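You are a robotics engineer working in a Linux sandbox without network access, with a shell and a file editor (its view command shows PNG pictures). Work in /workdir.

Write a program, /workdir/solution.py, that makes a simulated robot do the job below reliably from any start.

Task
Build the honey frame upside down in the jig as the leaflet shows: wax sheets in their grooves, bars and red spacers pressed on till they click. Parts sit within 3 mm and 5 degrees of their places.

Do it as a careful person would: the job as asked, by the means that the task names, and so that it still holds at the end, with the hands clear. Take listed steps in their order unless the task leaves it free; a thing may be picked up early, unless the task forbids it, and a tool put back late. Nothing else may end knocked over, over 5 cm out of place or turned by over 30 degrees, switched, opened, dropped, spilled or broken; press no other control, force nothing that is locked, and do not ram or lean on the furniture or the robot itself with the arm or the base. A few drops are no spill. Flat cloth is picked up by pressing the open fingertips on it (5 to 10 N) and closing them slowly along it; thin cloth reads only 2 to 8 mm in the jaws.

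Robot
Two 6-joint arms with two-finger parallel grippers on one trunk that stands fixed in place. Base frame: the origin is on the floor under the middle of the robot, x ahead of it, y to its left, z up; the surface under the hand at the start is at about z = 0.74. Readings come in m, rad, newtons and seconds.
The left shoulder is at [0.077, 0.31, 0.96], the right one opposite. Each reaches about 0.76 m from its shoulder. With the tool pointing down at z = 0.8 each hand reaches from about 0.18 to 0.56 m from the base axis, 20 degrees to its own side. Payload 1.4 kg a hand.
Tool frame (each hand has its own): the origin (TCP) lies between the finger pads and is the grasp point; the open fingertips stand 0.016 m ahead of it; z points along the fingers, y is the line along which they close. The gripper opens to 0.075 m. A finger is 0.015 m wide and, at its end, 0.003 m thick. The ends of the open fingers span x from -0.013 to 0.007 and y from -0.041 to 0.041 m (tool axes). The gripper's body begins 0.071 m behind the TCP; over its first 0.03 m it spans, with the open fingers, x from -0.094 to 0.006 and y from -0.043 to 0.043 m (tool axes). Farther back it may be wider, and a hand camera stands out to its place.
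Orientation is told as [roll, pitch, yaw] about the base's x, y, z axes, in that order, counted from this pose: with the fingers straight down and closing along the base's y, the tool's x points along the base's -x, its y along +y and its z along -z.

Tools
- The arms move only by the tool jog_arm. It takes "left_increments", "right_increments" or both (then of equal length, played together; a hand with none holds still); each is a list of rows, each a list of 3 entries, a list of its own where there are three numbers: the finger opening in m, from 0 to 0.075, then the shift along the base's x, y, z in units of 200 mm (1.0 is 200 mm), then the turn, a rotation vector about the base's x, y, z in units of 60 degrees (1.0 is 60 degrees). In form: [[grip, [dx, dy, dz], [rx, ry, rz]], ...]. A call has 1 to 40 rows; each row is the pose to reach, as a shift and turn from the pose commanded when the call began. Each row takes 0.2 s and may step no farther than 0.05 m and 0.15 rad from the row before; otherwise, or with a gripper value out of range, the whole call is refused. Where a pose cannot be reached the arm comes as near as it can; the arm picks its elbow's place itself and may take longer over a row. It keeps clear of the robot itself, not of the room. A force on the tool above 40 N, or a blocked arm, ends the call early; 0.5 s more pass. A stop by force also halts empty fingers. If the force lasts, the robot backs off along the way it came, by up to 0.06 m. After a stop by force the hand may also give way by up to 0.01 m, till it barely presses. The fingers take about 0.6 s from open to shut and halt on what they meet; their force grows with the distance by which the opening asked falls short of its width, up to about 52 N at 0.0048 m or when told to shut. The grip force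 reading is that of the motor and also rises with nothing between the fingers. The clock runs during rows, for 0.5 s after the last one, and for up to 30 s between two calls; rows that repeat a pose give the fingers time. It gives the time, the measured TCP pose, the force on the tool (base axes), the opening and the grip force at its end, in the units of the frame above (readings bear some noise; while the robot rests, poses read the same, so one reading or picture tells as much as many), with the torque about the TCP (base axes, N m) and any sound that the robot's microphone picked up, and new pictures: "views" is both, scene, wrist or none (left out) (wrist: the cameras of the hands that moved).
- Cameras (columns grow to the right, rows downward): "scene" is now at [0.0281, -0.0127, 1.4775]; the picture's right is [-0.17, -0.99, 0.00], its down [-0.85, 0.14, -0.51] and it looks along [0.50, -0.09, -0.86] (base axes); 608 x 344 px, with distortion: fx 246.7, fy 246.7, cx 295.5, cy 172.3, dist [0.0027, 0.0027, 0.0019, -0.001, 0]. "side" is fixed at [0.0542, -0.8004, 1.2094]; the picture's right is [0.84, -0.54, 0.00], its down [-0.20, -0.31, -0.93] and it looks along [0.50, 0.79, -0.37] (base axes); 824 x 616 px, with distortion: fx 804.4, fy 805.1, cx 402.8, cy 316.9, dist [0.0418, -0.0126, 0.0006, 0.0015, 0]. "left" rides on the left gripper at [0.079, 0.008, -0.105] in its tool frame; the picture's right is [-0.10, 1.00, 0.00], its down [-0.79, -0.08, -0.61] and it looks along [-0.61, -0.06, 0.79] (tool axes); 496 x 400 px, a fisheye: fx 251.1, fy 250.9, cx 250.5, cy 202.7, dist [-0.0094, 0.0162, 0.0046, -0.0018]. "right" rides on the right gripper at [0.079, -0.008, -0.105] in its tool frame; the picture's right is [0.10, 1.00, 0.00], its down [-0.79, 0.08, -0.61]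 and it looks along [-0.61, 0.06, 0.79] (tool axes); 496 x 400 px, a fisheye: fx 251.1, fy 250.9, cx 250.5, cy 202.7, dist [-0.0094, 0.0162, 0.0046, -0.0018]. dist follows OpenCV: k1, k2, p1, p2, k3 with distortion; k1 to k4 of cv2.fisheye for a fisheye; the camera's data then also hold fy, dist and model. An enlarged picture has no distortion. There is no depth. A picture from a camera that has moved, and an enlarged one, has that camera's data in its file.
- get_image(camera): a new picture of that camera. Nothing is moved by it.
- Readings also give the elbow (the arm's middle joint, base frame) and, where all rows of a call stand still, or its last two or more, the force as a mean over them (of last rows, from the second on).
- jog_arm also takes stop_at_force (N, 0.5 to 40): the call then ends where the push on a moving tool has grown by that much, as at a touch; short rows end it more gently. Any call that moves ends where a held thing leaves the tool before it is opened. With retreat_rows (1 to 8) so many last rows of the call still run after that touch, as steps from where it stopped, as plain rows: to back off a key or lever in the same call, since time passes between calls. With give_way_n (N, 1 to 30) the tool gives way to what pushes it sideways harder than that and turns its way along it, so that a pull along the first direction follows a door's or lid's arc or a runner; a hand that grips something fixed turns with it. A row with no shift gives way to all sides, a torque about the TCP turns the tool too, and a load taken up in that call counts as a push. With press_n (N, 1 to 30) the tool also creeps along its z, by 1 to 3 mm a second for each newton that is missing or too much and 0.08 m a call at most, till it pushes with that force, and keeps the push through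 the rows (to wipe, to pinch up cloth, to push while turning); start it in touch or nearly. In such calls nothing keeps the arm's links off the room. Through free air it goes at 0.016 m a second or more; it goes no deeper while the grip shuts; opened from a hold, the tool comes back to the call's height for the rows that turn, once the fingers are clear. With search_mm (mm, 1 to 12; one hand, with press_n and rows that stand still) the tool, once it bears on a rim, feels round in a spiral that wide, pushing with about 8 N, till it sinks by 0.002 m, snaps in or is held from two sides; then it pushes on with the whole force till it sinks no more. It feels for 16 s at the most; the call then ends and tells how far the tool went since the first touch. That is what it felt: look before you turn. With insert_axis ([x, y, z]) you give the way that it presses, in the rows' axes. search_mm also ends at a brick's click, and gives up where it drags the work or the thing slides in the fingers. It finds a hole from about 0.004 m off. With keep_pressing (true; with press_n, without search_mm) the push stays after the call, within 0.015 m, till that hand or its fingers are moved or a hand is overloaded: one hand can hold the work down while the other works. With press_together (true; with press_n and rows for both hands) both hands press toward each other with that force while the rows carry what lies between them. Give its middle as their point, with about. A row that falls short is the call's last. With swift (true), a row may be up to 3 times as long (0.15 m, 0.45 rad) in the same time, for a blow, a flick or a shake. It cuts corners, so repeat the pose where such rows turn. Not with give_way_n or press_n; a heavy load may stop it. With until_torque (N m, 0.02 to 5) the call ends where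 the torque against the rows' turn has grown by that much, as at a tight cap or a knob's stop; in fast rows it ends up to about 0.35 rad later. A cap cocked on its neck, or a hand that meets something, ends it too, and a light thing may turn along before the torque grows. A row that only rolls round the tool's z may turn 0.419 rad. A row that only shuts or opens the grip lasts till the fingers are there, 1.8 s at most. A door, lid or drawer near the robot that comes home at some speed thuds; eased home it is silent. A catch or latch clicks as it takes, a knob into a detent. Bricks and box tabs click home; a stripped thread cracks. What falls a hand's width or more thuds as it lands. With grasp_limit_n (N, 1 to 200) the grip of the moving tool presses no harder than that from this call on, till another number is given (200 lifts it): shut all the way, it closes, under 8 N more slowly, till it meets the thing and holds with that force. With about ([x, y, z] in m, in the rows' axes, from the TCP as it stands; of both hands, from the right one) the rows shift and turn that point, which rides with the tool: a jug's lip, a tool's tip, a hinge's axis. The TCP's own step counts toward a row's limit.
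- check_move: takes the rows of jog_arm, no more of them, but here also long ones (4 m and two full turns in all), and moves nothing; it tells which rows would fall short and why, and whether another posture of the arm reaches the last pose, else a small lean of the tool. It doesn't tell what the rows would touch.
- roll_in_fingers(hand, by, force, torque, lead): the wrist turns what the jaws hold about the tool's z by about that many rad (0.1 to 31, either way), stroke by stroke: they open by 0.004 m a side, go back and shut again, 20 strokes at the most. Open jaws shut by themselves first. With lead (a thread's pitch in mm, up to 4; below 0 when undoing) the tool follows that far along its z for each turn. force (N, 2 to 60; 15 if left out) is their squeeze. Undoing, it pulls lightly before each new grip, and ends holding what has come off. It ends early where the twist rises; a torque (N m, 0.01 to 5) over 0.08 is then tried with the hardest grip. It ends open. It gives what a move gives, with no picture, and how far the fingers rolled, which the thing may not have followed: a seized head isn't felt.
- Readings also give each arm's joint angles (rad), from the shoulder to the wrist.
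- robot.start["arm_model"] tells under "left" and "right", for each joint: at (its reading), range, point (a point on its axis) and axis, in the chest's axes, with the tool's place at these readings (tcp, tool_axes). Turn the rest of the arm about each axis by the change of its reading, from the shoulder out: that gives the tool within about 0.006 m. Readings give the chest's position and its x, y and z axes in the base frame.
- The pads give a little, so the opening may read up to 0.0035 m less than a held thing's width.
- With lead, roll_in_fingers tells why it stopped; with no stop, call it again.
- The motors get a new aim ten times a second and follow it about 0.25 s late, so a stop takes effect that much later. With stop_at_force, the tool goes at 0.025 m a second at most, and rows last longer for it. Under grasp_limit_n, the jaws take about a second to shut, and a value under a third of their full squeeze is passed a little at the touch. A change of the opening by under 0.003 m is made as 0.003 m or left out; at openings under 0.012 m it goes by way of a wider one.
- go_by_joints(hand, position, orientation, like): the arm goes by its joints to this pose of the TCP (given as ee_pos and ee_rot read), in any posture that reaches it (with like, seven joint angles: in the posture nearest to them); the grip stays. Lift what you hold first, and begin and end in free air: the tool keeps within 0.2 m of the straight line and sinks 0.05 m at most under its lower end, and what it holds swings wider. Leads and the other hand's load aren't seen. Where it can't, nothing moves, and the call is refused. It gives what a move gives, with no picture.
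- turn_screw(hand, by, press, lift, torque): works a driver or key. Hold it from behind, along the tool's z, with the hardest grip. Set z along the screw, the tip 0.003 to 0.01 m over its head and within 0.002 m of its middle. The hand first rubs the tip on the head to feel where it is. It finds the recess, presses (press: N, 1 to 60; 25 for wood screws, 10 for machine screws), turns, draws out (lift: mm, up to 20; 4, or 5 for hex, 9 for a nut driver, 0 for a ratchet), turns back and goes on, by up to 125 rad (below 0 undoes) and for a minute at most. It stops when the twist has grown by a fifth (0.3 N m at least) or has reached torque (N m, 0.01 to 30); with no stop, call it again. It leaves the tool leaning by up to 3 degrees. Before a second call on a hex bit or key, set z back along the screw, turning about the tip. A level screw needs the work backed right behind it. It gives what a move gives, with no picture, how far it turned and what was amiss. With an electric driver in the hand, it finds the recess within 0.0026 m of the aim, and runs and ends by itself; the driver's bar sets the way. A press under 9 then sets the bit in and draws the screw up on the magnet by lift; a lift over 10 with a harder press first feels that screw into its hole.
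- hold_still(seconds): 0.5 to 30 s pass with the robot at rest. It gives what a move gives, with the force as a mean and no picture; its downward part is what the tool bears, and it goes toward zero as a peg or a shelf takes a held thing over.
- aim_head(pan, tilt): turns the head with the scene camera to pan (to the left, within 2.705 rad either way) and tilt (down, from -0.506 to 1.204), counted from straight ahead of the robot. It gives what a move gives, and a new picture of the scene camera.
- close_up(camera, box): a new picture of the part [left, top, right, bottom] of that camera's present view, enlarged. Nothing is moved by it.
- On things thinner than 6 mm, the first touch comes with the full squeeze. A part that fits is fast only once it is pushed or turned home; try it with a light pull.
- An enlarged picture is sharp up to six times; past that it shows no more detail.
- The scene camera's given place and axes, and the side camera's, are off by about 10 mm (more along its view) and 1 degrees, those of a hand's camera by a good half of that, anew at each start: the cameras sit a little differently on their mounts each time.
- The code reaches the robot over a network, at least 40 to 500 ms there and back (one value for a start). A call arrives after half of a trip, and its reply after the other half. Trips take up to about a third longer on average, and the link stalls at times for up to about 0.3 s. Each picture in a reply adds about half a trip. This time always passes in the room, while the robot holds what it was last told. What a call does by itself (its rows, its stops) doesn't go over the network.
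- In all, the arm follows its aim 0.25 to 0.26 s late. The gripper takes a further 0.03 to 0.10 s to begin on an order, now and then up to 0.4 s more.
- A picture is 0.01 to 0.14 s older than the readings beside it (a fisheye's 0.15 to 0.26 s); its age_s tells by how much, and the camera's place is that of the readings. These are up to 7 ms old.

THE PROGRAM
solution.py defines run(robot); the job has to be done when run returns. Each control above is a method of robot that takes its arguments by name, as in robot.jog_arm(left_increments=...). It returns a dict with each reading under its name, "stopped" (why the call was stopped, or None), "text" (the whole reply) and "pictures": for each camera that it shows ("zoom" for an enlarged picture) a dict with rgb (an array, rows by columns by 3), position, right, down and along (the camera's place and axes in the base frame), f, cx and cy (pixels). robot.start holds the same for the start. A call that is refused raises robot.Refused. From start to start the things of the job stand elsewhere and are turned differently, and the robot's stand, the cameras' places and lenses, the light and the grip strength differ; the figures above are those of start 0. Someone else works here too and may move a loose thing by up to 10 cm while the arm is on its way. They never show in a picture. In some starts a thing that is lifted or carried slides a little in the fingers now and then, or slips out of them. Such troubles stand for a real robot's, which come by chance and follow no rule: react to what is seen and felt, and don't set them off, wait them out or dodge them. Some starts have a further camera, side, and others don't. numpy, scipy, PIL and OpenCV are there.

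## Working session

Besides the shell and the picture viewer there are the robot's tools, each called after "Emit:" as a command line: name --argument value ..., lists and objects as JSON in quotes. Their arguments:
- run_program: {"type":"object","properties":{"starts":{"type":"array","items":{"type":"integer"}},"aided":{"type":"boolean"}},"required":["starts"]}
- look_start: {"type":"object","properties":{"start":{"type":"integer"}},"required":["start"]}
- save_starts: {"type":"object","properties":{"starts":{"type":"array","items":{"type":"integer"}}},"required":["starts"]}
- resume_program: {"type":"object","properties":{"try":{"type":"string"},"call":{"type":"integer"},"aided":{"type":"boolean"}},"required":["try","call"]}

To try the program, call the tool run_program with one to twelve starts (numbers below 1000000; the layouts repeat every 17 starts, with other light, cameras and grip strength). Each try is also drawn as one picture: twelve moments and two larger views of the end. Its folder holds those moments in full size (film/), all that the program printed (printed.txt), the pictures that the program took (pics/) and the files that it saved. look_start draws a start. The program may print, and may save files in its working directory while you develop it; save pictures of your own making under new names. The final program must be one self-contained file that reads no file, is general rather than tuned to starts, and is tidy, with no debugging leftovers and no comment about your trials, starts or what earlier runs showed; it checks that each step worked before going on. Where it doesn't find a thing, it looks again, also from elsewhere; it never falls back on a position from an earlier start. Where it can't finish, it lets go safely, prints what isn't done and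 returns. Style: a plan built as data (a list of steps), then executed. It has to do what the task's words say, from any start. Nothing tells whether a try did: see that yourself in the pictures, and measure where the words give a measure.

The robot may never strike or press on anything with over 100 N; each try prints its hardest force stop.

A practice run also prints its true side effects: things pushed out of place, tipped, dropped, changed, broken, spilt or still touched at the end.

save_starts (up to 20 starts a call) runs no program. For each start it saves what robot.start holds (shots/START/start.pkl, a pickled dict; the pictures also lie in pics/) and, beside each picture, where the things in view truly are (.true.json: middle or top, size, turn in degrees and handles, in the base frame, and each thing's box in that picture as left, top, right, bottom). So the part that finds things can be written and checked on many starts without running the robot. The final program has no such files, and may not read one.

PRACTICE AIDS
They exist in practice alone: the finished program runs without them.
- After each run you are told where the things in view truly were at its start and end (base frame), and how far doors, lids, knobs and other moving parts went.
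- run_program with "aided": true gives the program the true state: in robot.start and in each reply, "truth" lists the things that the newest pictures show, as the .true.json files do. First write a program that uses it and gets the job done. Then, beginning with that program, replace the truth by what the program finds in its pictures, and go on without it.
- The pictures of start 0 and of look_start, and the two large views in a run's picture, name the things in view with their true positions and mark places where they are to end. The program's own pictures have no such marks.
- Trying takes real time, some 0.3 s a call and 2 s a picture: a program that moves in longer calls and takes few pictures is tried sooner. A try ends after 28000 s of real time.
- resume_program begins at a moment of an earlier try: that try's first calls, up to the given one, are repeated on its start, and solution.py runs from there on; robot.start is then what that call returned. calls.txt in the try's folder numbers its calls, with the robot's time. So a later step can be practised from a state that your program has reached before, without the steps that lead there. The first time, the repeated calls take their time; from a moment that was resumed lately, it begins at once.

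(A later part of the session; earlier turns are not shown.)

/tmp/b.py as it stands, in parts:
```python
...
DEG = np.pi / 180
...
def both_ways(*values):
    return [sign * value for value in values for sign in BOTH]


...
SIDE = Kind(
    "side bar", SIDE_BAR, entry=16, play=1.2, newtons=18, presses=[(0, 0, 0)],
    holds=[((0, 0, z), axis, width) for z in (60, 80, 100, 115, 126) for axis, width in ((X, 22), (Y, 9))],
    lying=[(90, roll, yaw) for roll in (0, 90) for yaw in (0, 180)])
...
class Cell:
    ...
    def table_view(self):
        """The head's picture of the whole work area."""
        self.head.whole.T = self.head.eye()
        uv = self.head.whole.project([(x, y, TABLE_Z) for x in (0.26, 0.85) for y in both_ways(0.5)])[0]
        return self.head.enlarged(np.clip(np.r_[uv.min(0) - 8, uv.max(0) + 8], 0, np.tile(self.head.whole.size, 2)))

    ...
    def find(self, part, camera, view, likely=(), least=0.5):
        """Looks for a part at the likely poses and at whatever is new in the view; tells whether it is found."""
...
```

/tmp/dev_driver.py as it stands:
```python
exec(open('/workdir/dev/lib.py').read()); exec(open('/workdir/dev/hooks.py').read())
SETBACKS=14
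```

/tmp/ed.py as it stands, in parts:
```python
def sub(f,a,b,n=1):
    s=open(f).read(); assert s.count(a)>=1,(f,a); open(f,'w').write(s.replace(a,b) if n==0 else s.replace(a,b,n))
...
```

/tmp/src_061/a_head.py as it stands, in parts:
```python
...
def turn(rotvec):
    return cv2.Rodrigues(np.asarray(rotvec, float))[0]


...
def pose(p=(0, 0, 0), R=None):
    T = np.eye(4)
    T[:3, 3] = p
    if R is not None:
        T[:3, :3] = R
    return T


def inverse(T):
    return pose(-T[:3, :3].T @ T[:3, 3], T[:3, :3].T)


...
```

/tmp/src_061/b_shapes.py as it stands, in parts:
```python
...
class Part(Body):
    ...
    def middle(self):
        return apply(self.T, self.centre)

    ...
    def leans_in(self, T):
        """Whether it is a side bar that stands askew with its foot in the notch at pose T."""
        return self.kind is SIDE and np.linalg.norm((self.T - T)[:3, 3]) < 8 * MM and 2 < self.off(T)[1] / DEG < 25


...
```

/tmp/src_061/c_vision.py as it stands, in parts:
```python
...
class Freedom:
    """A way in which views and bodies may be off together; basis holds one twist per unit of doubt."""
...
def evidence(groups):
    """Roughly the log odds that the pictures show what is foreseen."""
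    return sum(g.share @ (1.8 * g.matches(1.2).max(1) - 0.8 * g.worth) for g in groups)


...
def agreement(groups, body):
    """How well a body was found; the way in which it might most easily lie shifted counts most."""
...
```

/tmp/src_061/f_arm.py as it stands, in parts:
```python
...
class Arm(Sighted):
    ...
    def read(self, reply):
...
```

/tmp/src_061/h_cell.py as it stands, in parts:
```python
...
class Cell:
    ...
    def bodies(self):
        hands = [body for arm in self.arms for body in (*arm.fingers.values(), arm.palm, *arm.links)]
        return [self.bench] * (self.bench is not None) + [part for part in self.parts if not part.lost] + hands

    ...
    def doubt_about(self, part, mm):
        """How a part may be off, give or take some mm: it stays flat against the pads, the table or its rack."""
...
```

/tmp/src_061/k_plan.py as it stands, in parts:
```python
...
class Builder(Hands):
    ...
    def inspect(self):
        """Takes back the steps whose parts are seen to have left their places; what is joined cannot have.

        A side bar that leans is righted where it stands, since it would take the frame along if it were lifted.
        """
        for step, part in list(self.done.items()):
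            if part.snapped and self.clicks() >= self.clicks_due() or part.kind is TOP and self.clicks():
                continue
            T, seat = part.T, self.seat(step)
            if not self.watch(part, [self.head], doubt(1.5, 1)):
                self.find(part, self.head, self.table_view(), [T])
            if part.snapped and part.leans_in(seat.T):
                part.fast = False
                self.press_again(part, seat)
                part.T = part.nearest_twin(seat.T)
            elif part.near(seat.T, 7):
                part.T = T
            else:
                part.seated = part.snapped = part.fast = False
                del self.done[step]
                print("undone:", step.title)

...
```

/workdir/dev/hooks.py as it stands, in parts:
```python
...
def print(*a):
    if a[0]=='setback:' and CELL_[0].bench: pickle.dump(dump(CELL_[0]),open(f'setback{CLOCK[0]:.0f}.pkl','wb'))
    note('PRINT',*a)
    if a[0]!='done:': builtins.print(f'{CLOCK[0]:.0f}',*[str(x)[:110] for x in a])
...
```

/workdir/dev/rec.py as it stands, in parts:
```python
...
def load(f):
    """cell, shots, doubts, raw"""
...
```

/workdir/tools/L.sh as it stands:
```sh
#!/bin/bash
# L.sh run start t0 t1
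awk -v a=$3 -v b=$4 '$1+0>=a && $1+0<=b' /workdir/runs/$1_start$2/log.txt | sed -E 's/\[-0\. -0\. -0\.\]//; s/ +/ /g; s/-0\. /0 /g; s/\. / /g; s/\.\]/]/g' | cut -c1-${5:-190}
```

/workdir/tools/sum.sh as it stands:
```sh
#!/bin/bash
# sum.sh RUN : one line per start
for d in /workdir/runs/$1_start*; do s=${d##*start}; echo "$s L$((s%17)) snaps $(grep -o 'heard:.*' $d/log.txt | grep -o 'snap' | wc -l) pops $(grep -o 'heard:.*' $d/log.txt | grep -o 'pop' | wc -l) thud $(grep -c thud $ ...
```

View /workdir/runs/061_start285/v069.jpg

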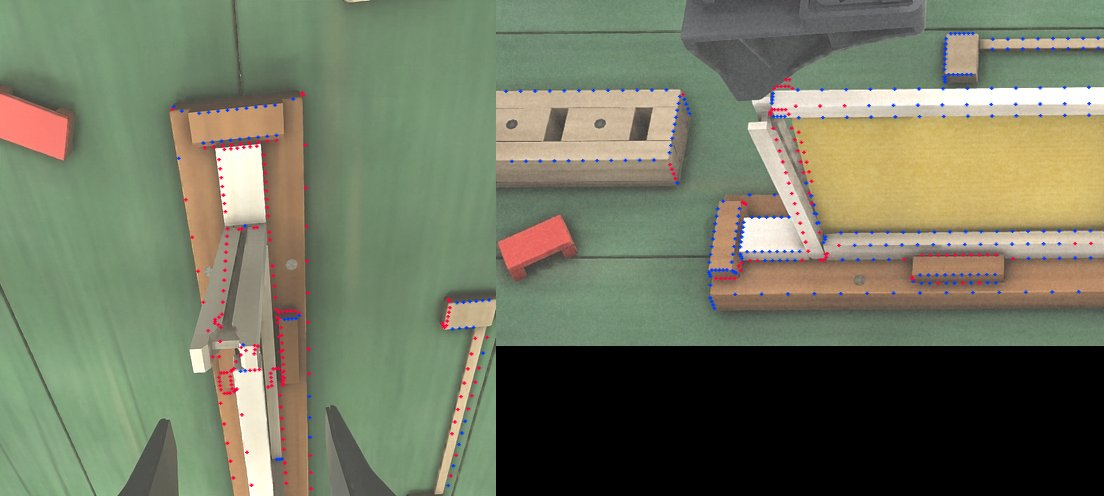

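```bash
cd /workdir; tools/L.sh 061 285 285 345 200; echo; tools/L.sh 061 276 850 935 170 | grep -v -e jaws -e "off " -e aim_here -e travel
```

```text
 287.1 part [1.4 -172.2 23.2 0 -0.1 -0.1] w8.5 F[-3 7.2 0.8]
 289.6 part [-0.2 -174.2 22.3 0.2 0.1 0.2] w8.5 F[-3.5 9 1.3]
 289.6 == put done purchase 10.6 
 295.8 travel r 1 [-0.32 -0.25 0.34 -0.34 0 0 ] [5 -4 0 -2 -3 -3] w35.5 F[0.1 -0.9 -1.2]
 296.8 aim_here r [-1 0 1 -1 2 1]
 299.2 slide l [-0.1 0.3 -2.2 0.9 0.5 -0.4] miss2.4 w8.5 F[-0.5 -1.5 5.7] push 7
 301.6 slide l [-0.9 0.8 -4.9 1.1 0.5 -0.6] miss3.7 w8.5 F[1.5 -1.8 11.2] push 13
 305.1 >> heard: snap
 305.1 slide l [-1.3 1.6 -6.5 0.8 0.5 -0.3] miss4.3 w8.5 F[-1.2 4.7 10.2] push 13
 310.4 == press done clicks 1 
 312.0 jaws l 22 w22.5 F[1.1 -3.3 -0.6] 0.1
 315.3 slide l [-0.6 0.6 1.2 0.3 0.2 -0.1] miss1.0 w22.5 F[-1 3.4 0.3]
 315.3 == let_go done 
 315.3 PRINT done: press on the right side bar
 315.3 ##### side bar SEAT [0 0 20 0 0 0] l0.69@[0,0,80] w22 t30 k0 t0.2
 315.3 PRINT setback: there is no clear way for the left arm
 317.1 jaws l 44 w44.5 F[-0.2 2.9 -0.4] 0.1
 318.6 jaws r 36 w35.5 F[0.1 -0.4 0.1] 0.1
 318.6 off l start [-6 0 8] 25 26
 320.6 slide l [-0.1 0.8 -0.9 0.5 0.3 -0.1] miss0.8 w44.5 F[1.7 -5 -2.3]
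 320.6 route left None 0.035 t0.3
 332.8 travel l 2 [0.32 -0.25 0.34 -0.34 0 0 ] [0 -13 -1 -5 1 -2] w44.5 F[0.4 1 1 ]
 333.8 aim_here l [-2 0 -1 0 1 0]
 333.8 v020 s:0.80/356 d0.9 | side bar 0.68 0.78/85 [0.3 -173.8 20.3 -0.1 -0.2 0.2] mv0.5 f3 t0.2
 333.8 ##### side bar SEAT [0 0 20 0 0 0] l0.71@[0,0,80] w9 t30 k0 t0.2
 333.8 off l goal [-5 0 9] 24 29
 338.8 travel l 1 [0 0.38 0.15 -1.03 0.03 0.02] [-1 5 -2 14 4 -1] w30.5 F[-3 0.6 1 ]
 338.8 v021 l:0.85/64 d2.3 s:0.79/89 d0.2 | side bar 0.64 0.69/60 [74.8 334.8 6.1 0.1 0 -0.2] mv0.3 f4 t0.3
 343.8 steady l [-1.4 -0.1 -0.7 0.1 0.1 0.1] miss1.4 w30.5 F[0 0.1 -0.1] sag [1 2 -4 1 -2 -1] 5s
 343.8 v022 l:0.83/64 d1.1 s:0.80/90 d0.2 | side bar 0.63 0.67/57 [74.6 334.8 6.3 0.2 0 -0.3] mv0.3 f4 t0.3

 850.4 part [-0.2 2.2 150.5 0 -0.2 0.1] w9.2 F[1 -0.2 1.8]
 850.4 == put done purchase 3.7 
 859.9 slide r [0.2 -0.3 -2 -0.3 -0.1 0.1] miss1.1 w9.2 F[-3.4 -1.5 4.4] push 7
 862.6 slide r [0.1 -1.2 -3 -0.5 0 0.1] miss2.1 w9.2 F[-0.6 -0.6 9.2] push 13
 864.7 slide r [0.3 -1.7 -3.8 -0.6 0 0.1] miss2.7 w9.2 F[-0.7 1.1 14 ] push 17
 866.9 >> heard: snap, pop
 866.9 slide r [-0.2 -2.1 -5.1 -0.9 -0.1 0.2] miss3.7 w9.2 F[-1.1 -0.5 18 ] push 21
 869.3 slide r [-0.2 -3.3 -6 -1 0 0.2] miss4.8 w9.2 F[-1.2 -0.1 21.1] push 25
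 871.9 slide r [-2 -4.5 -8.4 -1.4 0.4 0.3] miss7.3 w9.2 F[-1.9 -0.8 24 ] push 29
 874.9 slide r [-1.8 -4.6 -8.9 -1.6 0.3 0.3] miss7.6 w9.2 F[0.8 -0.2 26 ] push 29
 878.4 slide r [3.7 -1.8 -7.8 -1.5 -1.1 0.3] miss5.5 w9.3 F[-5.1 -4.2 24.3] push 31
 884.3 == press done clicks 3 
 884.3 v054 r:0.79/121 d0.5 s:0.65/300 d2.7 s:0.69/325 d2.7 | bottom bar 0.69 0.72/93 [1.5 0.2 150.2 0.1 -1 0.2] mv2.4 f4 t0.8
 887.6 >> heard: snap
 890.8 slide r [0.9 1.6 2.6 0.2 -0.3 0.1] miss2.0 w23.2 F[0.5 -0.6 -0.3]
 890.8 == let_go done 
 890.8 PRINT done: press on the bottom bar
 890.8 ##### spacer SEAT [0 190.3 20.4 0 0 0 ] l0.66@[0,0,12] w37 t30 k0 t0.5
 893.6 slide r [-0.7 -0.1 0.5 0 0.1 -0.1] miss0.7 w23.2 F[-1.8 -0.4 -1.5]
 905.3 v055 l:0.00/0 d0.0 s:0.00/0 d0.0 | spacer NOT 0.00 0.00/57 [-201.9 251.1 0 0 0 75.4] mv0.0 f6 t0.2
 905.3 PRINT setback: the spacer is not seen where it should be
 914.9 v056 s:0.76/387 d0.7 | side bar 0.77 0.83/53 [0.5 -173.6 20.6 -0.1 -0.3 0.3] mv0.8 f3 t0.2
 914.9 v057 s:0.76/437 d0.0 | wax sheet NOT 0.00 0.00/0 [0 86.8 31.5 -0.1 0.1 179.8] mv0.0 f9 t0.6
 914.9 find wax sheet scene v058 False False | t0
 914.9 v059 s:0.76/433 d0.0 | wax sheet NOT 0.00 0.00/0 [0 -87.3 32 -0.1 0.6 179.9] mv0.0 f9 t0.6
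 914.9 find wax sheet scene v060 False False | t0
 914.9 ##### spacer via [-90 0 0 0 0 120] l0.00@[0,0,9] w20 t10 k0 t7.2
 934.0 v061 l:0.82/55 d2.5 s:0.66/22 d0.1 | spacer 0.72 0.82/62 [-131.8 162.2 0 0 0 48.8] mv1.0 f3 t0.2
```

```bash
cd /workdir; cat > /tmp/t63.py <<'E'
exec(open('/workdir/dev/rec.py').read())
for f in ('runs/061_start285/v073.pkl','runs/061_start285/v071.pkl'):
    c,sh,db,raw=load(f); part=list(db)[0]; T=part.T; cam,v=sh[0]; v.T=cam.eye(); part.lost=True; bodies=c.bodies()
    for a in (0,-6,6,-12,12,-18,18):
        trial=Part(SIDE,T@pose(R=turn(X*a*DEG))); fr=Freedom([trial],trial.middle(),c.doubt_about(trial,5))
        g=fit([v],[trial],bodies+[trial],[fr]); print(a,round(agreement(g,trial),2),round(evidence(g)),gap(np.eye(4),inverse(c.bench.T)@trial.T)*[1e3,1e3,1e3,57.3,57.3,57.3],trial.leans_in(T))
E
python3 /tmp/t63.py
```

```text
0 0.64 27 [ -0.44 172.89  22.96  -4.15  -3.27   0.32] True
-6 0.7 31 [ -1.6  172.75  23.58  -4.13  -2.97   0.54] True
6 0.3 -3 [  3.88 176.66  16.02   0.92  -3.11  -2.13] True
-12 0.18 -8 [ -0.25 175.54  22.6   -3.18  -1.93   1.47] True
12 0.08 -17 [  1.08 172.08  20.77  -1.65  -1.13   0.23] True
-18 0.1 -35 [ 14.6  159.3   34.13 -32.33  -9.36 -10.6 ] False
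18 0.13 -14 [  1.01 170.38  18.97  11.79   0.84  -4.68] True
0 0.84 35 [   0.13 -173.12   21.3    -0.01   -0.44    0.49] False
-6 0.83 34 [  -0.11 -173.     21.73   -0.03   -0.46    0.48] False
6 0.84 35 [   0.44 -173.3    20.7     0.     -0.39    0.42] False
-12 0.09 -16 [   1.67 -167.54   19.33   -3.98    1.83   -3.07] True
12 0.06 -35 [   0.45 -168.84   20.32    9.12    5.29   -4.71] True
-18 0.13 -20 [  -4.45 -184.29   24.12  -25.24   -0.28  -10.83] False
18 0.04 -44 [  11.85 -161.25   23.28   23.37   -8.99   -2.77] False
```

```bash
cd /workdir/src; cat > /tmp/e63.py <<'E'
exec(open('/tmp/ed.py').read())
sub('k_plan.py','''                self.find(part, self.head, self.table_view(), [T])
''','''                leaning = [T @ pose(R=turn(axis * 5 * DEG)) for axis in both_ways(X, Y) if part.kind is SIDE]
                self.find(part, self.head, self.table_view(), [T] + leaning)
''')
E
python3 /tmp/e63.py; cd ..; python3 tools/build.py /tmp/b.py; python3 -c "import ast;ast.parse(open('/tmp/b.py').read())"; cp /tmp/dev_driver.py solution.py; rm -rf /tmp/src_063; cp -r src /tmp/src_063
```

```text
2313 lines, longest 120 over 120: 0
```

Emit:
run_program --starts '[274,279,283,284,288,290,292,294,298,299,302,304]'

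```text
start 274: the program ran to its end; ended at 1340 s after 562 calls; force stops 0; side effects: none; picture: runs/063_start274/film.png
truly, at the start (base frame, m): grooved top bar middle [0.555, 0.039, 0.748], turned -86.0 degrees; wax foundation sheet middle [0.451, -0.335, 0.804], turned -90.0 degrees; wax foundation sheet middle [0.509, -0.335, 0.804], turned -90.0 degrees; side bar middle [0.54, 0.405, 0.816], turned -90.0 degrees; side bar middle [0.54, 0.355, 0.816], turned -90.0 degrees; side bar middle [0.54, 0.305, 0.816], turned -90.0 degrees; thin bottom bar middle [0.605, 0.02, 0.755], turned -90.0 degrees; frame spacer middle [0.388, 0.475, 0.747], turned 145.0 degrees; frame spacer middle [0.301, 0.296, 0.747], turned -119.0 degrees
truly, at the end (base frame, m): grooved top bar middle [0.465, 0.02, 0.768], turned -90.0 degrees; wax foundation sheet middle [0.465, 0.107, 0.83], turned 90.0 degrees; wax foundation sheet middle [0.465, -0.067, 0.83], turned 90.0 degrees; side bar middle [0.465, 0.193, 0.83], turned -90.0 degrees; side bar middle [0.465, 0.02, 0.83], turned -90.0 degrees; side bar middle [0.465, -0.154, 0.83], turned -90.0 degrees; thin bottom bar middle [0.465, 0.02, 0.895], turned -90.0 degrees; frame spacer middle [0.465, -0.171, 0.768], turned 89.0 degrees; frame spacer middle [0.465, 0.21, 0.768], turned 91.0 degrees
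1163 setback: the spacer is not seen where it should be

start 279: the program ran to its end; ended at 1457 s after 603 calls; force stops 0; side effects: none; picture: runs/063_start279/film.png
truly, at the start (base frame, m): grooved top bar middle [0.672, 0.002, 0.748], turned 92.0 degrees; wax foundation sheet middle [0.451, -0.335, 0.804], turned -90.0 degrees; wax foundation sheet middle [0.509, -0.335, 0.804], turned -90.0 degrees; side bar middle [0.54, 0.405, 0.816], turned -90.0 degrees; side bar middle [0.54, 0.355, 0.816], turned -90.0 degrees; side bar middle [0.54, 0.305, 0.816], turned -90.0 degrees; thin bottom bar middle [0.551, -0.081, 0.745], turned -88.0 degrees; frame spacer middle [0.471, 0.344, 0.747], turned -128.0 degrees; frame spacer middle [0.502, 0.484, 0.747], turned -76.0 degrees
truly, at the end (base frame, m): grooved top bar middle [0.465, 0.02, 0.768], turned 90.0 degrees; wax foundation sheet middle [0.465, 0.106, 0.83], turned 90.0 degrees; wax foundation sheet middle [0.465, -0.067, 0.83], turned 90.0 degrees; side bar middle [0.464, 0.193, 0.83], turned -90.0 degrees; side bar middle [0.465, 0.02, 0.83], turned -91.0 degrees; side bar middle [0.466, -0.154, 0.83], turned -90.0 degrees; thin bottom bar middle [0.465, 0.02, 0.895], turned -90.0 degrees; frame spacer middle [0.464, 0.21, 0.768], turned 91.0 degrees; frame spacer middle [0.466, -0.171, 0.768], turned 90.0 degrees

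start 283: the program ran to its end; ended at 1206 s after 582 calls; force stops 0; side effects: none; picture: runs/063_start283/film.png
truly, at the start (base frame, m): grooved top bar middle [0.564, -0.143, 0.748], turned -91.0 degrees; wax foundation sheet middle [0.451, -0.485, 0.804], turned -90.0 degrees; wax foundation sheet middle [0.509, -0.485, 0.804], turned -90.0 degrees; side bar middle [0.54, 0.255, 0.816], turned -90.0 degrees; side bar middle [0.54, 0.205, 0.816], turned -90.0 degrees; side bar middle [0.54, 0.155, 0.816], turned -90.0 degrees; thin bottom bar middle [0.605, -0.13, 0.755], turned -90.0 degrees; frame spacer middle [0.372, 0.227, 0.747], turned -88.0 degrees; frame spacer middle [0.619, 0.088, 0.747], turned -113.0 degrees
truly, at the end (base frame, m): grooved top bar middle [0.465, -0.13, 0.768], turned -90.0 degrees; wax foundation sheet middle [0.464, -0.043, 0.83], turned 90.0 degrees; wax foundation sheet middle [0.466, -0.217, 0.83], turned 90.0 degrees; side bar middle [0.464, 0.043, 0.83], turned -90.0 degrees; side bar middle [0.465, -0.13, 0.83], turned -90.0 degrees; side bar middle [0.466, -0.304, 0.83], turned -90.0 degrees; thin bottom bar middle [0.465, -0.13, 0.895], turned -90.0 degrees; frame spacer middle [0.464, 0.06, 0.768], turned -89.0 degrees; frame spacer middle [0.466, -0.321, 0.768], turned 90.0 degrees

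start 284: the program ran to its end; ended at 1531 s after 625 calls; force stops 0; side effects: none; picture: runs/063_start284/film.png
truly, at the start (base frame, m): grooved top bar middle [0.554, -0.047, 0.748], turned -92.0 degrees; wax foundation sheet middle [0.451, -0.385, 0.804], turned -90.0 degrees; wax foundation sheet middle [0.509, -0.385, 0.804], turned -90.0 degrees; side bar middle [0.54, 0.355, 0.816], turned -90.0 degrees; side bar middle [0.54, 0.305, 0.816], turned -90.0 degrees; side bar middle [0.54, 0.255, 0.816], turned -90.0 degrees; thin bottom bar middle [0.605, -0.029, 0.755], turned -90.0 degrees; frame spacer middle [0.605, 0.353, 0.747], turned 30.0 degrees; frame spacer middle [0.393, -0.042, 0.747], turned 34.0 degrees
truly, at the end (base frame, m): grooved top bar middle [0.465, -0.03, 0.768], turned -90.0 degrees; wax foundation sheet middle [0.465, 0.056, 0.83], turned 90.0 degrees; wax foundation sheet middle [0.465, -0.117, 0.83], turned 90.0 degrees; side bar middle [0.464, 0.143, 0.83], turned -90.0 degrees; side bar middle [0.465, -0.03, 0.83], turned -90.0 degrees; side bar middle [0.466, -0.204, 0.83], turned -90.0 degrees; thin bottom bar middle [0.465, -0.03, 0.895], turned -90.0 degrees; frame spacer middle [0.466, -0.221, 0.768], turned -90.0 degrees; frame spacer middle [0.464, 0.16, 0.768], turned -89.0 degrees
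1281 setback: the spacer is not seen where it should be

start 288: the program ran to its end; ended at 1077 s after 531 calls; force stops 0; side effects: none; picture: runs/063_start288/film.png
truly, at the start (base frame, m): grooved top bar middle [0.561, -0.062, 0.748], turned -89.0 degrees; wax foundation sheet middle [0.451, -0.385, 0.804], turned -90.0 degrees; wax foundation sheet middle [0.509, -0.385, 0.804], turned -90.0 degrees; side bar middle [0.54, 0.355, 0.816], turned -90.0 degrees; side bar middle [0.54, 0.305, 0.816], turned -90.0 degrees; side bar middle [0.54, 0.255, 0.816], turned -90.0 degrees; thin bottom bar middle [0.63, -0.016, 0.745], turned -90.0 degrees; frame spacer middle [0.608, 0.282, 0.747], turned -35.0 degrees; frame spacer middle [0.341, 0.076, 0.747], turned 111.0 degrees
truly, at the end (base frame, m): grooved top bar middle [0.465, -0.029, 0.768], turned -90.0 degrees; wax foundation sheet middle [0.465, 0.057, 0.83], turned 90.0 degrees; wax foundation sheet middle [0.466, -0.116, 0.83], turned 90.0 degrees; side bar middle [0.464, 0.144, 0.83], turned -90.0 degrees; side bar middle [0.465, -0.029, 0.83], turned -90.0 degrees; side bar middle [0.466, -0.203, 0.83], turned -91.0 degrees; thin bottom bar middle [0.465, -0.029, 0.895], turned -90.0 degrees; frame spacer middle [0.466, -0.22, 0.768], turned -91.0 degrees; frame spacer middle [0.464, 0.161, 0.768], turned -89.0 degrees
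727 setback: the right arm cannot go straight there

start 290: the program ran to its end; ended at 1352 s after 603 calls; force stops 0; side effects: none; picture: runs/063_start290/film.png
truly, at the start (base frame, m): grooved top bar middle [0.556, -0.136, 0.748], turned -86.0 degrees; wax foundation sheet middle [0.451, -0.435, 0.804], turned -90.0 degrees; wax foundation sheet middle [0.509, -0.435, 0.804], turned -90.0 degrees; side bar middle [0.54, 0.305, 0.816], turned -90.0 degrees; side bar middle [0.54, 0.255, 0.816], turned -90.0 degrees; side bar middle [0.54, 0.205, 0.816], turned -90.0 degrees; thin bottom bar middle [0.653, -0.107, 0.745], turned -103.0 degrees; frame spacer middle [0.62, 0.275, 0.747], turned 95.0 degrees; frame spacer middle [0.296, 0.083, 0.747], turned -70.0 degrees
truly, at the end (base frame, m): grooved top bar middle [0.465, -0.08, 0.768], turned -90.0 degrees; wax foundation sheet middle [0.464, 0.008, 0.83], turned 90.0 degrees; wax foundation sheet middle [0.465, -0.166, 0.83], turned 90.0 degrees; side bar middle [0.464, 0.094, 0.83], turned -90.0 degrees; side bar middle [0.465, -0.08, 0.83], turned -90.0 degrees; side bar middle [0.465, -0.253, 0.83], turned -90.0 degrees; thin bottom bar middle [0.465, -0.08, 0.895], turned -90.0 degrees; frame spacer middle [0.465, -0.27, 0.768], turned -91.0 degrees; frame spacer middle [0.464, 0.111, 0.768], turned 92.0 degrees

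start 292: the program ran to its end; ended at 1613 s after 749 calls; force stops 0; side effects: none; picture: runs/063_start292/film.png
truly, at the start (base frame, m): grooved top bar middle [0.557, -0.016, 0.748], turned -89.0 degrees; wax foundation sheet middle [0.451, -0.385, 0.804], turned -90.0 degrees; wax foundation sheet middle [0.509, -0.385, 0.804], turned -90.0 degrees; side bar middle [0.54, 0.355, 0.816], turned -90.0 degrees; side bar middle [0.54, 0.305, 0.816], turned -90.0 degrees; side bar middle [0.54, 0.255, 0.816], turned -90.0 degrees; thin bottom bar middle [0.606, -0.028, 0.755], turned -90.0 degrees; frame spacer middle [0.708, 0.239, 0.747], turned 55.0 degrees; frame spacer middle [0.524, 0.411, 0.747], turned -75.0 degrees
truly, at the end (base frame, m): grooved top bar middle [0.465, -0.029, 0.768], turned -90.0 degrees; wax foundation sheet middle [0.464, 0.057, 0.83], turned 90.0 degrees; wax foundation sheet middle [0.466, -0.116, 0.83], turned 90.0 degrees; side bar middle [0.465, -0.029, 0.83], turned 90.0 degrees; side bar middle [0.464, 0.144, 0.83], turned 91.0 degrees; side bar middle [0.466, -0.203, 0.83], turned -89.0 degrees; thin bottom bar middle [0.465, -0.029, 0.895], turned -90.0 degrees; frame spacer middle [0.466, -0.22, 0.768], turned 90.0 degrees; frame spacer middle [0.464, 0.161, 0.768], turned -90.0 degrees
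333 setback: the left arm was stopped: stopped in row 6 (left hand): the held thing left the tool; the commanded pose is no
581 setback: the side bar has been moved
608 setback: the side bar has been moved
1183 setback: the spacer cannot be brought there as it is held

start 294: the program ran to its end; ended at 1381 s after 573 calls; force stops 0; side effects: none; picture: runs/063_start294/film.png
truly, at the start (base frame, m): grooved top bar middle [0.548, 0.095, 0.748], turned -88.0 degrees; wax foundation sheet middle [0.451, -0.285, 0.804], turned -90.0 degrees; wax foundation sheet middle [0.509, -0.285, 0.804], turned -90.0 degrees; side bar middle [0.54, 0.455, 0.816], turned -90.0 degrees; side bar middle [0.54, 0.405, 0.816], turned -90.0 degrees; side bar middle [0.54, 0.355, 0.816], turned -90.0 degrees; thin bottom bar middle [0.609, 0.058, 0.755], turned -91.0 degrees; frame spacer middle [0.449, 0.403, 0.747], turned -82.0 degrees; frame spacer middle [0.397, 0.252, 0.747], turned -130.0 degrees
truly, at the end (base frame, m): grooved top bar middle [0.465, 0.07, 0.768], turned -90.0 degrees; wax foundation sheet middle [0.465, 0.156, 0.83], turned -90.0 degrees; wax foundation sheet middle [0.465, -0.017, 0.83], turned -90.0 degrees; side bar middle [0.465, 0.243, 0.83], turned 90.0 degrees; side bar middle [0.465, 0.07, 0.83], turned -90.0 degrees; side bar middle [0.466, -0.104, 0.83], turned 90.0 degrees; thin bottom bar middle [0.465, 0.07, 0.895], turned -90.0 degrees; frame spacer middle [0.466, -0.121, 0.768], turned 89.0 degrees; frame spacer middle [0.464, 0.26, 0.768], turned 92.0 degrees

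start 298: the program ran to its end; ended at 1274 s after 556 calls; force stops 0; side effects: none; picture: runs/063_start298/film.png
truly, at the start (base frame, m): grooved top bar middle [0.325, 0.024, 0.748], turned 97.0 degrees; wax foundation sheet middle [0.451, -0.385, 0.804], turned -90.0 degrees; wax foundation sheet middle [0.509, -0.385, 0.804], turned -90.0 degrees; side bar middle [0.54, 0.355, 0.816], turned -90.0 degrees; side bar middle [0.54, 0.305, 0.816], turned -90.0 degrees; side bar middle [0.54, 0.255, 0.816], turned -90.0 degrees; thin bottom bar middle [0.585, -0.047, 0.752], turned -72.0 degrees; frame spacer middle [0.709, 0.253, 0.747], turned -9.0 degrees; frame spacer middle [0.59, 0.175, 0.747], turned -118.0 degrees
truly, at the end (base frame, m): grooved top bar middle [0.465, -0.03, 0.768], turned 90.0 degrees; wax foundation sheet middle [0.465, 0.056, 0.83], turned 90.0 degrees; wax foundation sheet middle [0.465, -0.117, 0.83], turned 90.0 degrees; side bar middle [0.465, 0.143, 0.83], turned -90.0 degrees; side bar middle [0.465, -0.03, 0.83], turned -90.0 degrees; side bar middle [0.465, -0.204, 0.83], turned -90.0 degrees; thin bottom bar middle [0.465, -0.03, 0.895], turned -90.0 degrees; frame spacer middle [0.465, -0.221, 0.768], turned 90.0 degrees; frame spacer middle [0.465, 0.16, 0.768], turned 90.0 degrees

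start 299: the program ran to its end; ended at 1332 s after 625 calls; force stops 0; side effects: none; picture: runs/063_start299/film.png
truly, at the start (base frame, m): grooved top bar middle [0.343, -0.098, 0.748], turned 94.0 degrees; wax foundation sheet middle [0.451, -0.435, 0.804], turned -90.0 degrees; wax foundation sheet middle [0.509, -0.435, 0.804], turned -90.0 degrees; side bar middle [0.54, 0.305, 0.816], turned -90.0 degrees; side bar middle [0.54, 0.255, 0.816], turned -90.0 degrees; side bar middle [0.54, 0.205, 0.816], turned -90.0 degrees; thin bottom bar middle [0.555, -0.092, 0.745], turned -86.0 degrees; frame spacer middle [0.581, 0.114, 0.747], turned 82.0 degrees; frame spacer middle [0.637, 0.159, 0.747], turned -156.0 degrees
truly, at the end (base frame, m): grooved top bar middle [0.465, -0.08, 0.768], turned 90.0 degrees; wax foundation sheet middle [0.464, 0.006, 0.83], turned 90.0 degrees; wax foundation sheet middle [0.464, -0.166, 0.83], turned 90.0 degrees; side bar middle [0.464, 0.093, 0.83], turned -89.0 degrees; side bar middle [0.465, -0.08, 0.83], turned -91.0 degrees; side bar middle [0.465, -0.254, 0.83], turned -90.0 degrees; thin bottom bar middle [0.465, -0.08, 0.895], turned -90.0 degrees; frame spacer middle [0.464, 0.11, 0.768], turned 91.0 degrees; frame spacer middle [0.466, -0.271, 0.768], turned 89.0 degrees
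102 setback: the right arm was stopped: stopped in row 9 (right hand): the held thing left the tool; the commanded pose is

start 302: the program ran to its end; ended at 1079 s after 532 calls; force stops 0; side effects: none; picture: runs/063_start302/film.png
truly, at the start (base frame, m): grooved top bar middle [0.548, -0.041, 0.748], turned -88.0 degrees; wax foundation sheet middle [0.451, -0.385, 0.804], turned -90.0 degrees; wax foundation sheet middle [0.509, -0.385, 0.804], turned -90.0 degrees; side bar middle [0.54, 0.355, 0.816], turned -90.0 degrees; side bar middle [0.54, 0.305, 0.816], turned -90.0 degrees; side bar middle [0.54, 0.255, 0.816], turned -90.0 degrees; thin bottom bar middle [0.605, -0.03, 0.755], turned -90.0 degrees; frame spacer middle [0.362, 0.201, 0.747], turned 65.0 degrees; frame spacer middle [0.47, 0.308, 0.747], turned 29.0 degrees
truly, at the end (base frame, m): grooved top bar middle [0.465, -0.03, 0.768], turned -90.0 degrees; wax foundation sheet middle [0.465, 0.056, 0.83], turned 90.0 degrees; wax foundation sheet middle [0.465, -0.118, 0.83], turned 90.0 degrees; side bar middle [0.464, 0.143, 0.83], turned -90.0 degrees; side bar middle [0.465, -0.03, 0.83], turned -90.0 degrees; side bar middle [0.465, -0.204, 0.83], turned -90.0 degrees; thin bottom bar middle [0.465, -0.03, 0.895], turned -90.0 degrees; frame spacer middle [0.464, 0.16, 0.768], turned -90.0 degrees; frame spacer middle [0.465, -0.221, 0.768], turned 89.0 degrees

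start 304: the program ran to its end; ended at 1529 s after 609 calls; force stops 0; side effects: none; picture: runs/063_start304/film.png
truly, at the start (base frame, m): grooved top bar middle [0.542, 0.034, 0.748], turned -87.0 degrees; wax foundation sheet middle [0.451, -0.285, 0.804], turned -90.0 degrees; wax foundation sheet middle [0.509, -0.285, 0.804], turned -90.0 degrees; side bar middle [0.54, 0.455, 0.816], turned -90.0 degrees; side bar middle [0.54, 0.405, 0.816], turned -90.0 degrees; side bar middle [0.54, 0.355, 0.816], turned -90.0 degrees; thin bottom bar middle [0.605, 0.07, 0.755], turned -90.0 degrees; frame spacer middle [0.655, 0.323, 0.747], turned -36.0 degrees; frame spacer middle [0.322, 0.105, 0.747], turned -118.0 degrees
truly, at the end (base frame, m): grooved top bar middle [0.465, 0.07, 0.768], turned -90.0 degrees; wax foundation sheet middle [0.465, 0.157, 0.83], turned -90.0 degrees; wax foundation sheet middle [0.465, -0.016, 0.83], turned -90.0 degrees; side bar middle [0.464, 0.244, 0.83], turned -90.0 degrees; side bar middle [0.465, 0.07, 0.83], turned -90.0 degrees; side bar middle [0.465, -0.103, 0.83], turned -90.0 degrees; thin bottom bar middle [0.465, 0.07, 0.895], turned -90.0 degrees; frame spacer middle [0.466, -0.12, 0.768], turned 89.0 degrees; frame spacer middle [0.464, 0.261, 0.768], turned 90.0 degrees
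```

```bash
cd /workdir; tools/sum.sh 063; grep -H -e "heard: .*pop" -e "left the tool" runs/063_*/log.txt | sed 's/ \+/ /g' | cut -c1-120
```

```text
274 L2 snaps 6 pops 0 thud 0 done 9 setb 1 via 1 repress 0 noroute 0 leant 0 purch 7 9 10 10 24 36 3 5 6 6  1339.4 END cpu 90
279 L7 snaps 6 pops 0 thud 0 done 9 setb 0 via 2 repress 0 noroute 9 leant 0 purch 5 10 11 4 25 38 4 6 5 6 5  1456.6 END cpu 139
283 L11 snaps 6 pops 0 thud 0 done 9 setb 0 via 1 repress 1 noroute 0 leant 0 purch 7 10 3 10 36 31 2 4 6 5  1206.1 END cpu 113
284 L12 snaps 7 pops 1 thud 0 done 9 setb 1 via 2 repress 0 noroute 5 leant 0 purch 8 10 10 4 24 33 3 5 6 7  1530.5 END cpu 169
288 L16 snaps 6 pops 0 thud 0 done 9 setb 1 via 1 repress 0 noroute 1 leant 0 purch 7 10 10 10 28 36 6 6 5  1076.6 END cpu 92
290 L1 snaps 6 pops 0 thud 0 done 9 setb 0 via 1 repress 1 noroute 0 leant 0 purch 7 10 11 10 24 37 4 4 6 6  1352.2 END cpu 119
292 L3 snaps 8 pops 2 thud 1 done 9 setb 4 via 4 repress 1 noroute 3 leant 0 purch 7 10 4 4 10 10 21 38 4 7 5 6 6  1613.0 END cpu 255
294 L5 snaps 6 pops 0 thud 0 done 9 setb 0 via 2 repress 0 noroute 7 leant 0 purch 7 3 10 3 29 34 4 6 5 5 5  1380.7 END cpu 153
298 L9 snaps 6 pops 0 thud 0 done 9 setb 0 via 1 repress 0 noroute 1 leant 0 purch 7 10 10 10 26 36 3 6 5 6  1274.3 END cpu 108
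299 L10 snaps 6 pops 0 thud 0 done 9 setb 1 via 2 repress 0 noroute 0 leant 0 purch 7 10 9 10 10 23 37 4 5 5 6  1331.6 END cpu 152
302 L13 snaps 7 pops 1 thud 0 done 9 setb 0 via 1 repress 0 noroute 1 leant 0 purch 7 10 10 10 24 35 4 5 5 6  1078.6 END cpu 88
304 L15 snaps 8 pops 2 thud 0 done 9 setb 0 via 2 repress 0 noroute 1 leant 0 purch 7 11 10 3 22 36 4 6 6 6  1528.4 END cpu 154
runs/063_start284/log.txt:1035.7 >> heard: snap, pop
runs/063_start292/log.txt: 332.5 >> stopped in row 6 (left hand): the held thing left the tool; the commanded pose is no
runs/063_start292/log.txt: 333.3 PRINT setback: the left arm was stopped: stopped in row 6 (left hand): the held thing l
runs/063_start292/log.txt: 811.4 >> heard: pop
runs/063_start292/log.txt:1105.0 >> heard: pop
runs/063_start299/log.txt: 100.6 >> stopped in row 9 (right hand): the held thing left the tool; the commanded pose is n
runs/063_start299/log.txt: 101.5 PRINT setback: the right arm was stopped: stopped in row 9 (right hand): the held thing
runs/063_start302/log.txt: 644.9 >> heard: pop
runs/063_start304/log.txt: 988.1 >> heard: pop
runs/063_start304/log.txt:1136.4 >> heard: pop
```

```bash
cd /workdir; f(){ tools/L.sh 063 $1 $2 $3 150 | grep -v -e jaws -e "off " -e aim_here -e travel; echo; }; f 288 695 745; f 302 636 660; f 292 800 825; f 304 978 1000;  f 304 1128 1160; f 292 1096 1125
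```

```text
 699.4 v047 r:0.93/38 d2.7 s:0.72/220 d2.0 s:0.74/219 d2.0 | bottom bar 0.92 0.96/96 [165.3 12.8 0.4 0.5 -0.9 -0.1] mv0.6 f3 t0.4
 703.8 steady r [-2 -0.6 -3.1 0.1 0.2 0.1] miss2.3 w31.3 F[1.5 1.3 -1.6] sag [0 -1 -14 6 1 -2] 4s
 703.8 v048 r:0.90/35 d0.6 s:0.73/224 d0.5 s:0.73/221 d0.5 | bottom bar 0.94 0.98/94 [165.3 12.9 0.5 0.4 -1.1 -0.2] mv0.2 f3 t0.4
 708.3 steady r [2.1 1.6 1.6 0 -0.3 0 ] miss2.7 w31.3 F[7.8 2.2 0.3] sag [-2 -3 -6 3 2 -0] 4s
 710.3 slide r [1 -0.1 4.3 0 -0.5 -0.1] miss1.7 w31.3 F[-2.9 -0.4 1.5]
 717.4 steady r [0.6 -0.7 0.6 0.1 -0.2 -0.1] miss0.9 w31.3 F[1.5 -0.3 -1.2] sag [0 6 -11 8 3 0] 7s
 720.2 slide r [0.5 -0.2 1.7 0.2 -0.2 0 ] miss0.8 w23.2 F[-4.3 -1.1 5.6]
 722.8 slide r [-0.5 0.2 1.4 0 0.3 0 ] miss0.7 w18.1 F[5.6 0 5 ]
 724.4 == grasp done 
 726.9 slide r [1.6 -1.8 0.5 -0.1 0 -0.3] miss3.8 w9.1 F[8.9 1.8 -0.7]
 726.9 v049 r:0.93/31 d0.7 s:0.76/215 d0.2 s:0.76/212 d0.2 | bottom bar 0.69 0.92/113 [172 13.2 13.6 -1.1 -17.7 -0.9] mv8.6 f3 t0.4
 726.9 PRINT setback: the right arm cannot go straight there
 730.0 v050 s:0.69/392 d0.7 | side bar 0.55 0.67/75 [0.7 -173.4 20.2 0 -0.3 -0.4] mv0.7 f3 t0.2
 730.0 ##### bottom bar SEAT [0 0 150 0 0 0] r0.40@[0,-156,14] w9 t16 k15 t0.0
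 733.3 slide r [-0.2 -0.5 0.7 0 -0.2 -0.1] miss0.8 w9.1 F[10.2 1.3 -0.4]

 636.9 part [0.8 -88.2 83.7 0 0.2 179.7] w1.3 F[4.6 0.4 0.2]
 636.9 v045 l:0.76/254 d1.0 r:0.71/115 d1.3 s:0.82/196 d0.7 | wax sheet 0.70 0.78/37 [0.3 -87.4 82.8 0 0.7 179.9] mv1.4 f5 t0.7
 640.9 part [-1.3 -87.9 59.4 0 0 180 ] w1.3 F[-3 -0.1 -1.4]
 640.9 v046 l:0.76/267 d0.6 r:0.58/88 d0.9 s:0.82/185 d0.6 | wax sheet 0.78 0.88/30 [-0.6 -87 60.7 0 -0.4 179.9] mv1.7 f5 t0.7
 644.9 >> heard: pop
 644.9 part [-0.7 -87.1 37 0.6 -0.1 179.9] w1.3 F[-2 0.5 0 ]
 647.1 >> heard: snap
 647.1 part [1.7 -86.5 31.9 0 -0.2 179.9] w1.3 F[3.1 -0.6 1.5]
 647.1 == put done purchase 36.5 
 652.3 slide r [1.2 0.2 3.3 0.1 -0.7 -0.1] miss1.6 w15.2 F[-3 -0.1 -1 ]
 652.3 == let_go done 
 652.3 v047 l:0.67/278 d0.6 r:0.72/129 d1.3 s:0.79/188 d0.8 | wax sheet 0.58 0.65/33 [0.3 -86.9 32.2 0.3 0 179.8] mv0.4 f5 t0.8
 652.3 PRINT done: slide the right wax sheet into its grooves
 652.3 ##### bottom bar SEAT [0 0 150 0 0 0] r0.88@[0,-135,4] w10 t27 k11 t2.1

 801.3 steady r [-0.4 -0.4 -1.2 -0.2 0 -0.2] miss1.0 w1.3 F[6.1 2.6 1.7] sag [0 1 -8 4 2 -2] 5s
 803.5 part [-1.4 86.8 154.4 1 0.5 179.8] w1.3 F[-0.2 0.6 -0.9]
 805.8 part [0.1 86.9 147.3 0.2 0.1 179.8] w1.3 F[6.5 2.4 1.7]
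 808.0 part [-0.1 86.3 139.6 0.3 0.1 179.9] w1.3 F[-0.8 -0.5 0.2]
 808.0 v057 l:0.76/212 d0.6 r:0.90/52 d1.1 s:0.76/245 d0.4 | wax sheet 0.83 0.88/77 [-0.4 86.7 139.5 -0.6 -0.3 -180 ] mv0.5 f5 t0.5
 811.4 >> heard: pop
 811.4 part [-0.2 85.8 134.4 0.2 0.1 179.9] w1.3 F[-1 -1.3 -1.8]
 813.6 >> heard: snap
 813.6 part [-0.6 87.1 128.7 0.5 0.1 179.9] w1.3 F[2.7 1.7 0.6]
 816.7 part [-1.2 86 103.6 1 0.3 179.9] w1.3 F[-1 0.9 0.3]
 816.7 v058 l:0.73/260 d0.4 r:0.63/87 d2.4 s:0.74/232 d1.7 | wax sheet 0.68 0.78/72 [-0.8 86.7 102.9 -1.2 0.2 -179.9] mv1.1 f5 t0.6
 821.0 part [-1.3 87.2 78.4 -0.4 -0.3 -179.9] w1.3 F[4.3 0.4 -0.1]
 821.0 v059 l:0.69/273 d0.3 r:0.82/54 d1.3 s:0.71/239 d2.4 | wax sheet 0.64 0.72/57 [-0.4 86.3 78.1 -0.6 -0.2 -179.9] mv1.4 f5 t0.6

 983.0 part [0.5 -87.4 42 0.2 0.3 0.2] w1.3 F[-1.3 -0.1 -0.2]
 983.0 v056 l:0.67/263 d0.3 r:0.70/76 d0.9 s:0.86/87 d0.5 | wax sheet 0.71 0.86/18 [0.2 -88 42 -0.2 0.2 0.1] mv0.7 f5 t0.6
 988.1 >> heard: pop
 988.1 part [-0.9 -87.2 38 0.1 0.2 0.1] w1.3 F[-5.9 -0.9 0 ]
 990.6 >> heard: snap
 990.6 part [-0.6 -86.7 32.7 0.2 0.1 0.1] w1.3 F[-3.5 -0.1 -0.1]
 990.6 == put done purchase 36.1 
 996.1 slide r [1.7 -1.1 8.4 0.2 -0.6 0.1] miss3.2 w15.4 F[0.6 0.3 0.1]
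 996.1 == let_go done 
 996.1 v057 l:0.67/242 d0.2 r:0.73/95 d0.5 s:0.82/88 d0.4 | wax sheet 0.70 0.85/18 [-0.1 -87.1 32 -0.2 -0.1 0 ] mv0.2 f5 t0.6
 996.1 PRINT done: slide the right wax sheet into its grooves
 996.1 ##### bottom bar SEAT [0 0 150 0 0 0] l0.79@[0,60,4] w10 t19 k12 t1.3

1128.7 slide l [0.3 2.1 -2.6 0.6 -0.3 0 ] miss2.7 w9.3 F[-0.1 -0.3 15.3] push 17
1131.1 slide l [0.4 1.1 -2.9 0.7 0 -0.1] miss2.2 w9.3 F[1.5 -0.8 18.3] push 21
1133.2 >> heard: snap
1133.2 slide l [-1.6 1.7 -4.8 0.8 0.4 -0.1] miss3.7 w9.3 F[0.9 1.2 21.7] push 25
1136.4 >> heard: pop
1138.5 == press done clicks 3 
1140.2 >> heard: snap
1143.2 slide l [1.2 -1.6 1.7 -0.3 -0.7 -0.3] miss2.1 w23.4 F[2.1 0.2 -0.1]
1143.2 == let_go done 
1143.2 PRINT done: press on the bottom bar
1143.2 ##### spacer SEAT [0 190.3 20.4 0 0 0 ] l0.30@[0,0,12] w37 t35 k0 t0.6
1156.9 v063 l:0.96/4 d1.3 s:0.00/0 d0.0 | spacer 0.89 0.99/34 [-143.2 35.5 0 0 0 -28 ] mv0.8 f2 t0.1

1097.1 slide r [-0.4 -2.8 -7.2 -1 0.4 -0.1] miss4.7 w9.2 F[-1.8 0.6 23.7] push 29
1100.2 slide r [2 -0.1 -6.7 -0.8 -0.2 0.1] miss3.5 w9.2 F[-3.1 -3.5 26.3] push 31
1105.0 >> heard: pop
1105.0 == press done clicks 3 
1105.0 v083 r:0.80/138 d2.0 s:0.72/301 d2.8 s:0.76/311 d2.8 | bottom bar 0.55 0.66/101 [0.1 0.1 150.8 0.1 1 0.1] mv2.6 f12 t1.8
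1111.5 slide r [1.5 1.2 2.1 0.3 -0.3 0 ] miss2.1 w23.2 F[1.2 -0.1 -0.9]
1111.5 == let_go done 
1111.5 v084 l:0.69/198 d1.0 r:0.84/112 d1.2 s:0.76/314 d0.4 s:0.77/336 d0.4 | bottom bar 0.70 0.72/135 [-0.2 0.3 150.3 0 -0.1 0 ] mv0.5 f5 t0.8
1111.5 ### press bottom bar [0 0 0] r0.96@[0,-20,4] w10 t25 k0
1115.5 slide r [0.6 -0.8 1.7 0 0.1 -0.3] miss1.1 w32.3 F[1.9 0.5 0.2]
1118.2 v085 r:0.62/130 d1.3 s:0.77/303 d0.1 s:0.77/336 d0.1 | bottom bar 0.73 0.75/113 [0.2 0.1 150.3 0 -3.2 0 ] mv0.4 f4 t0.6
1123.0 steady r [0 -0.6 -2.3 -0.1 0.4 0 ] miss0.9 w32.3 F[2.8 0.4 0 ] sag [-1 -1 -6 1 2 0] 5s
```

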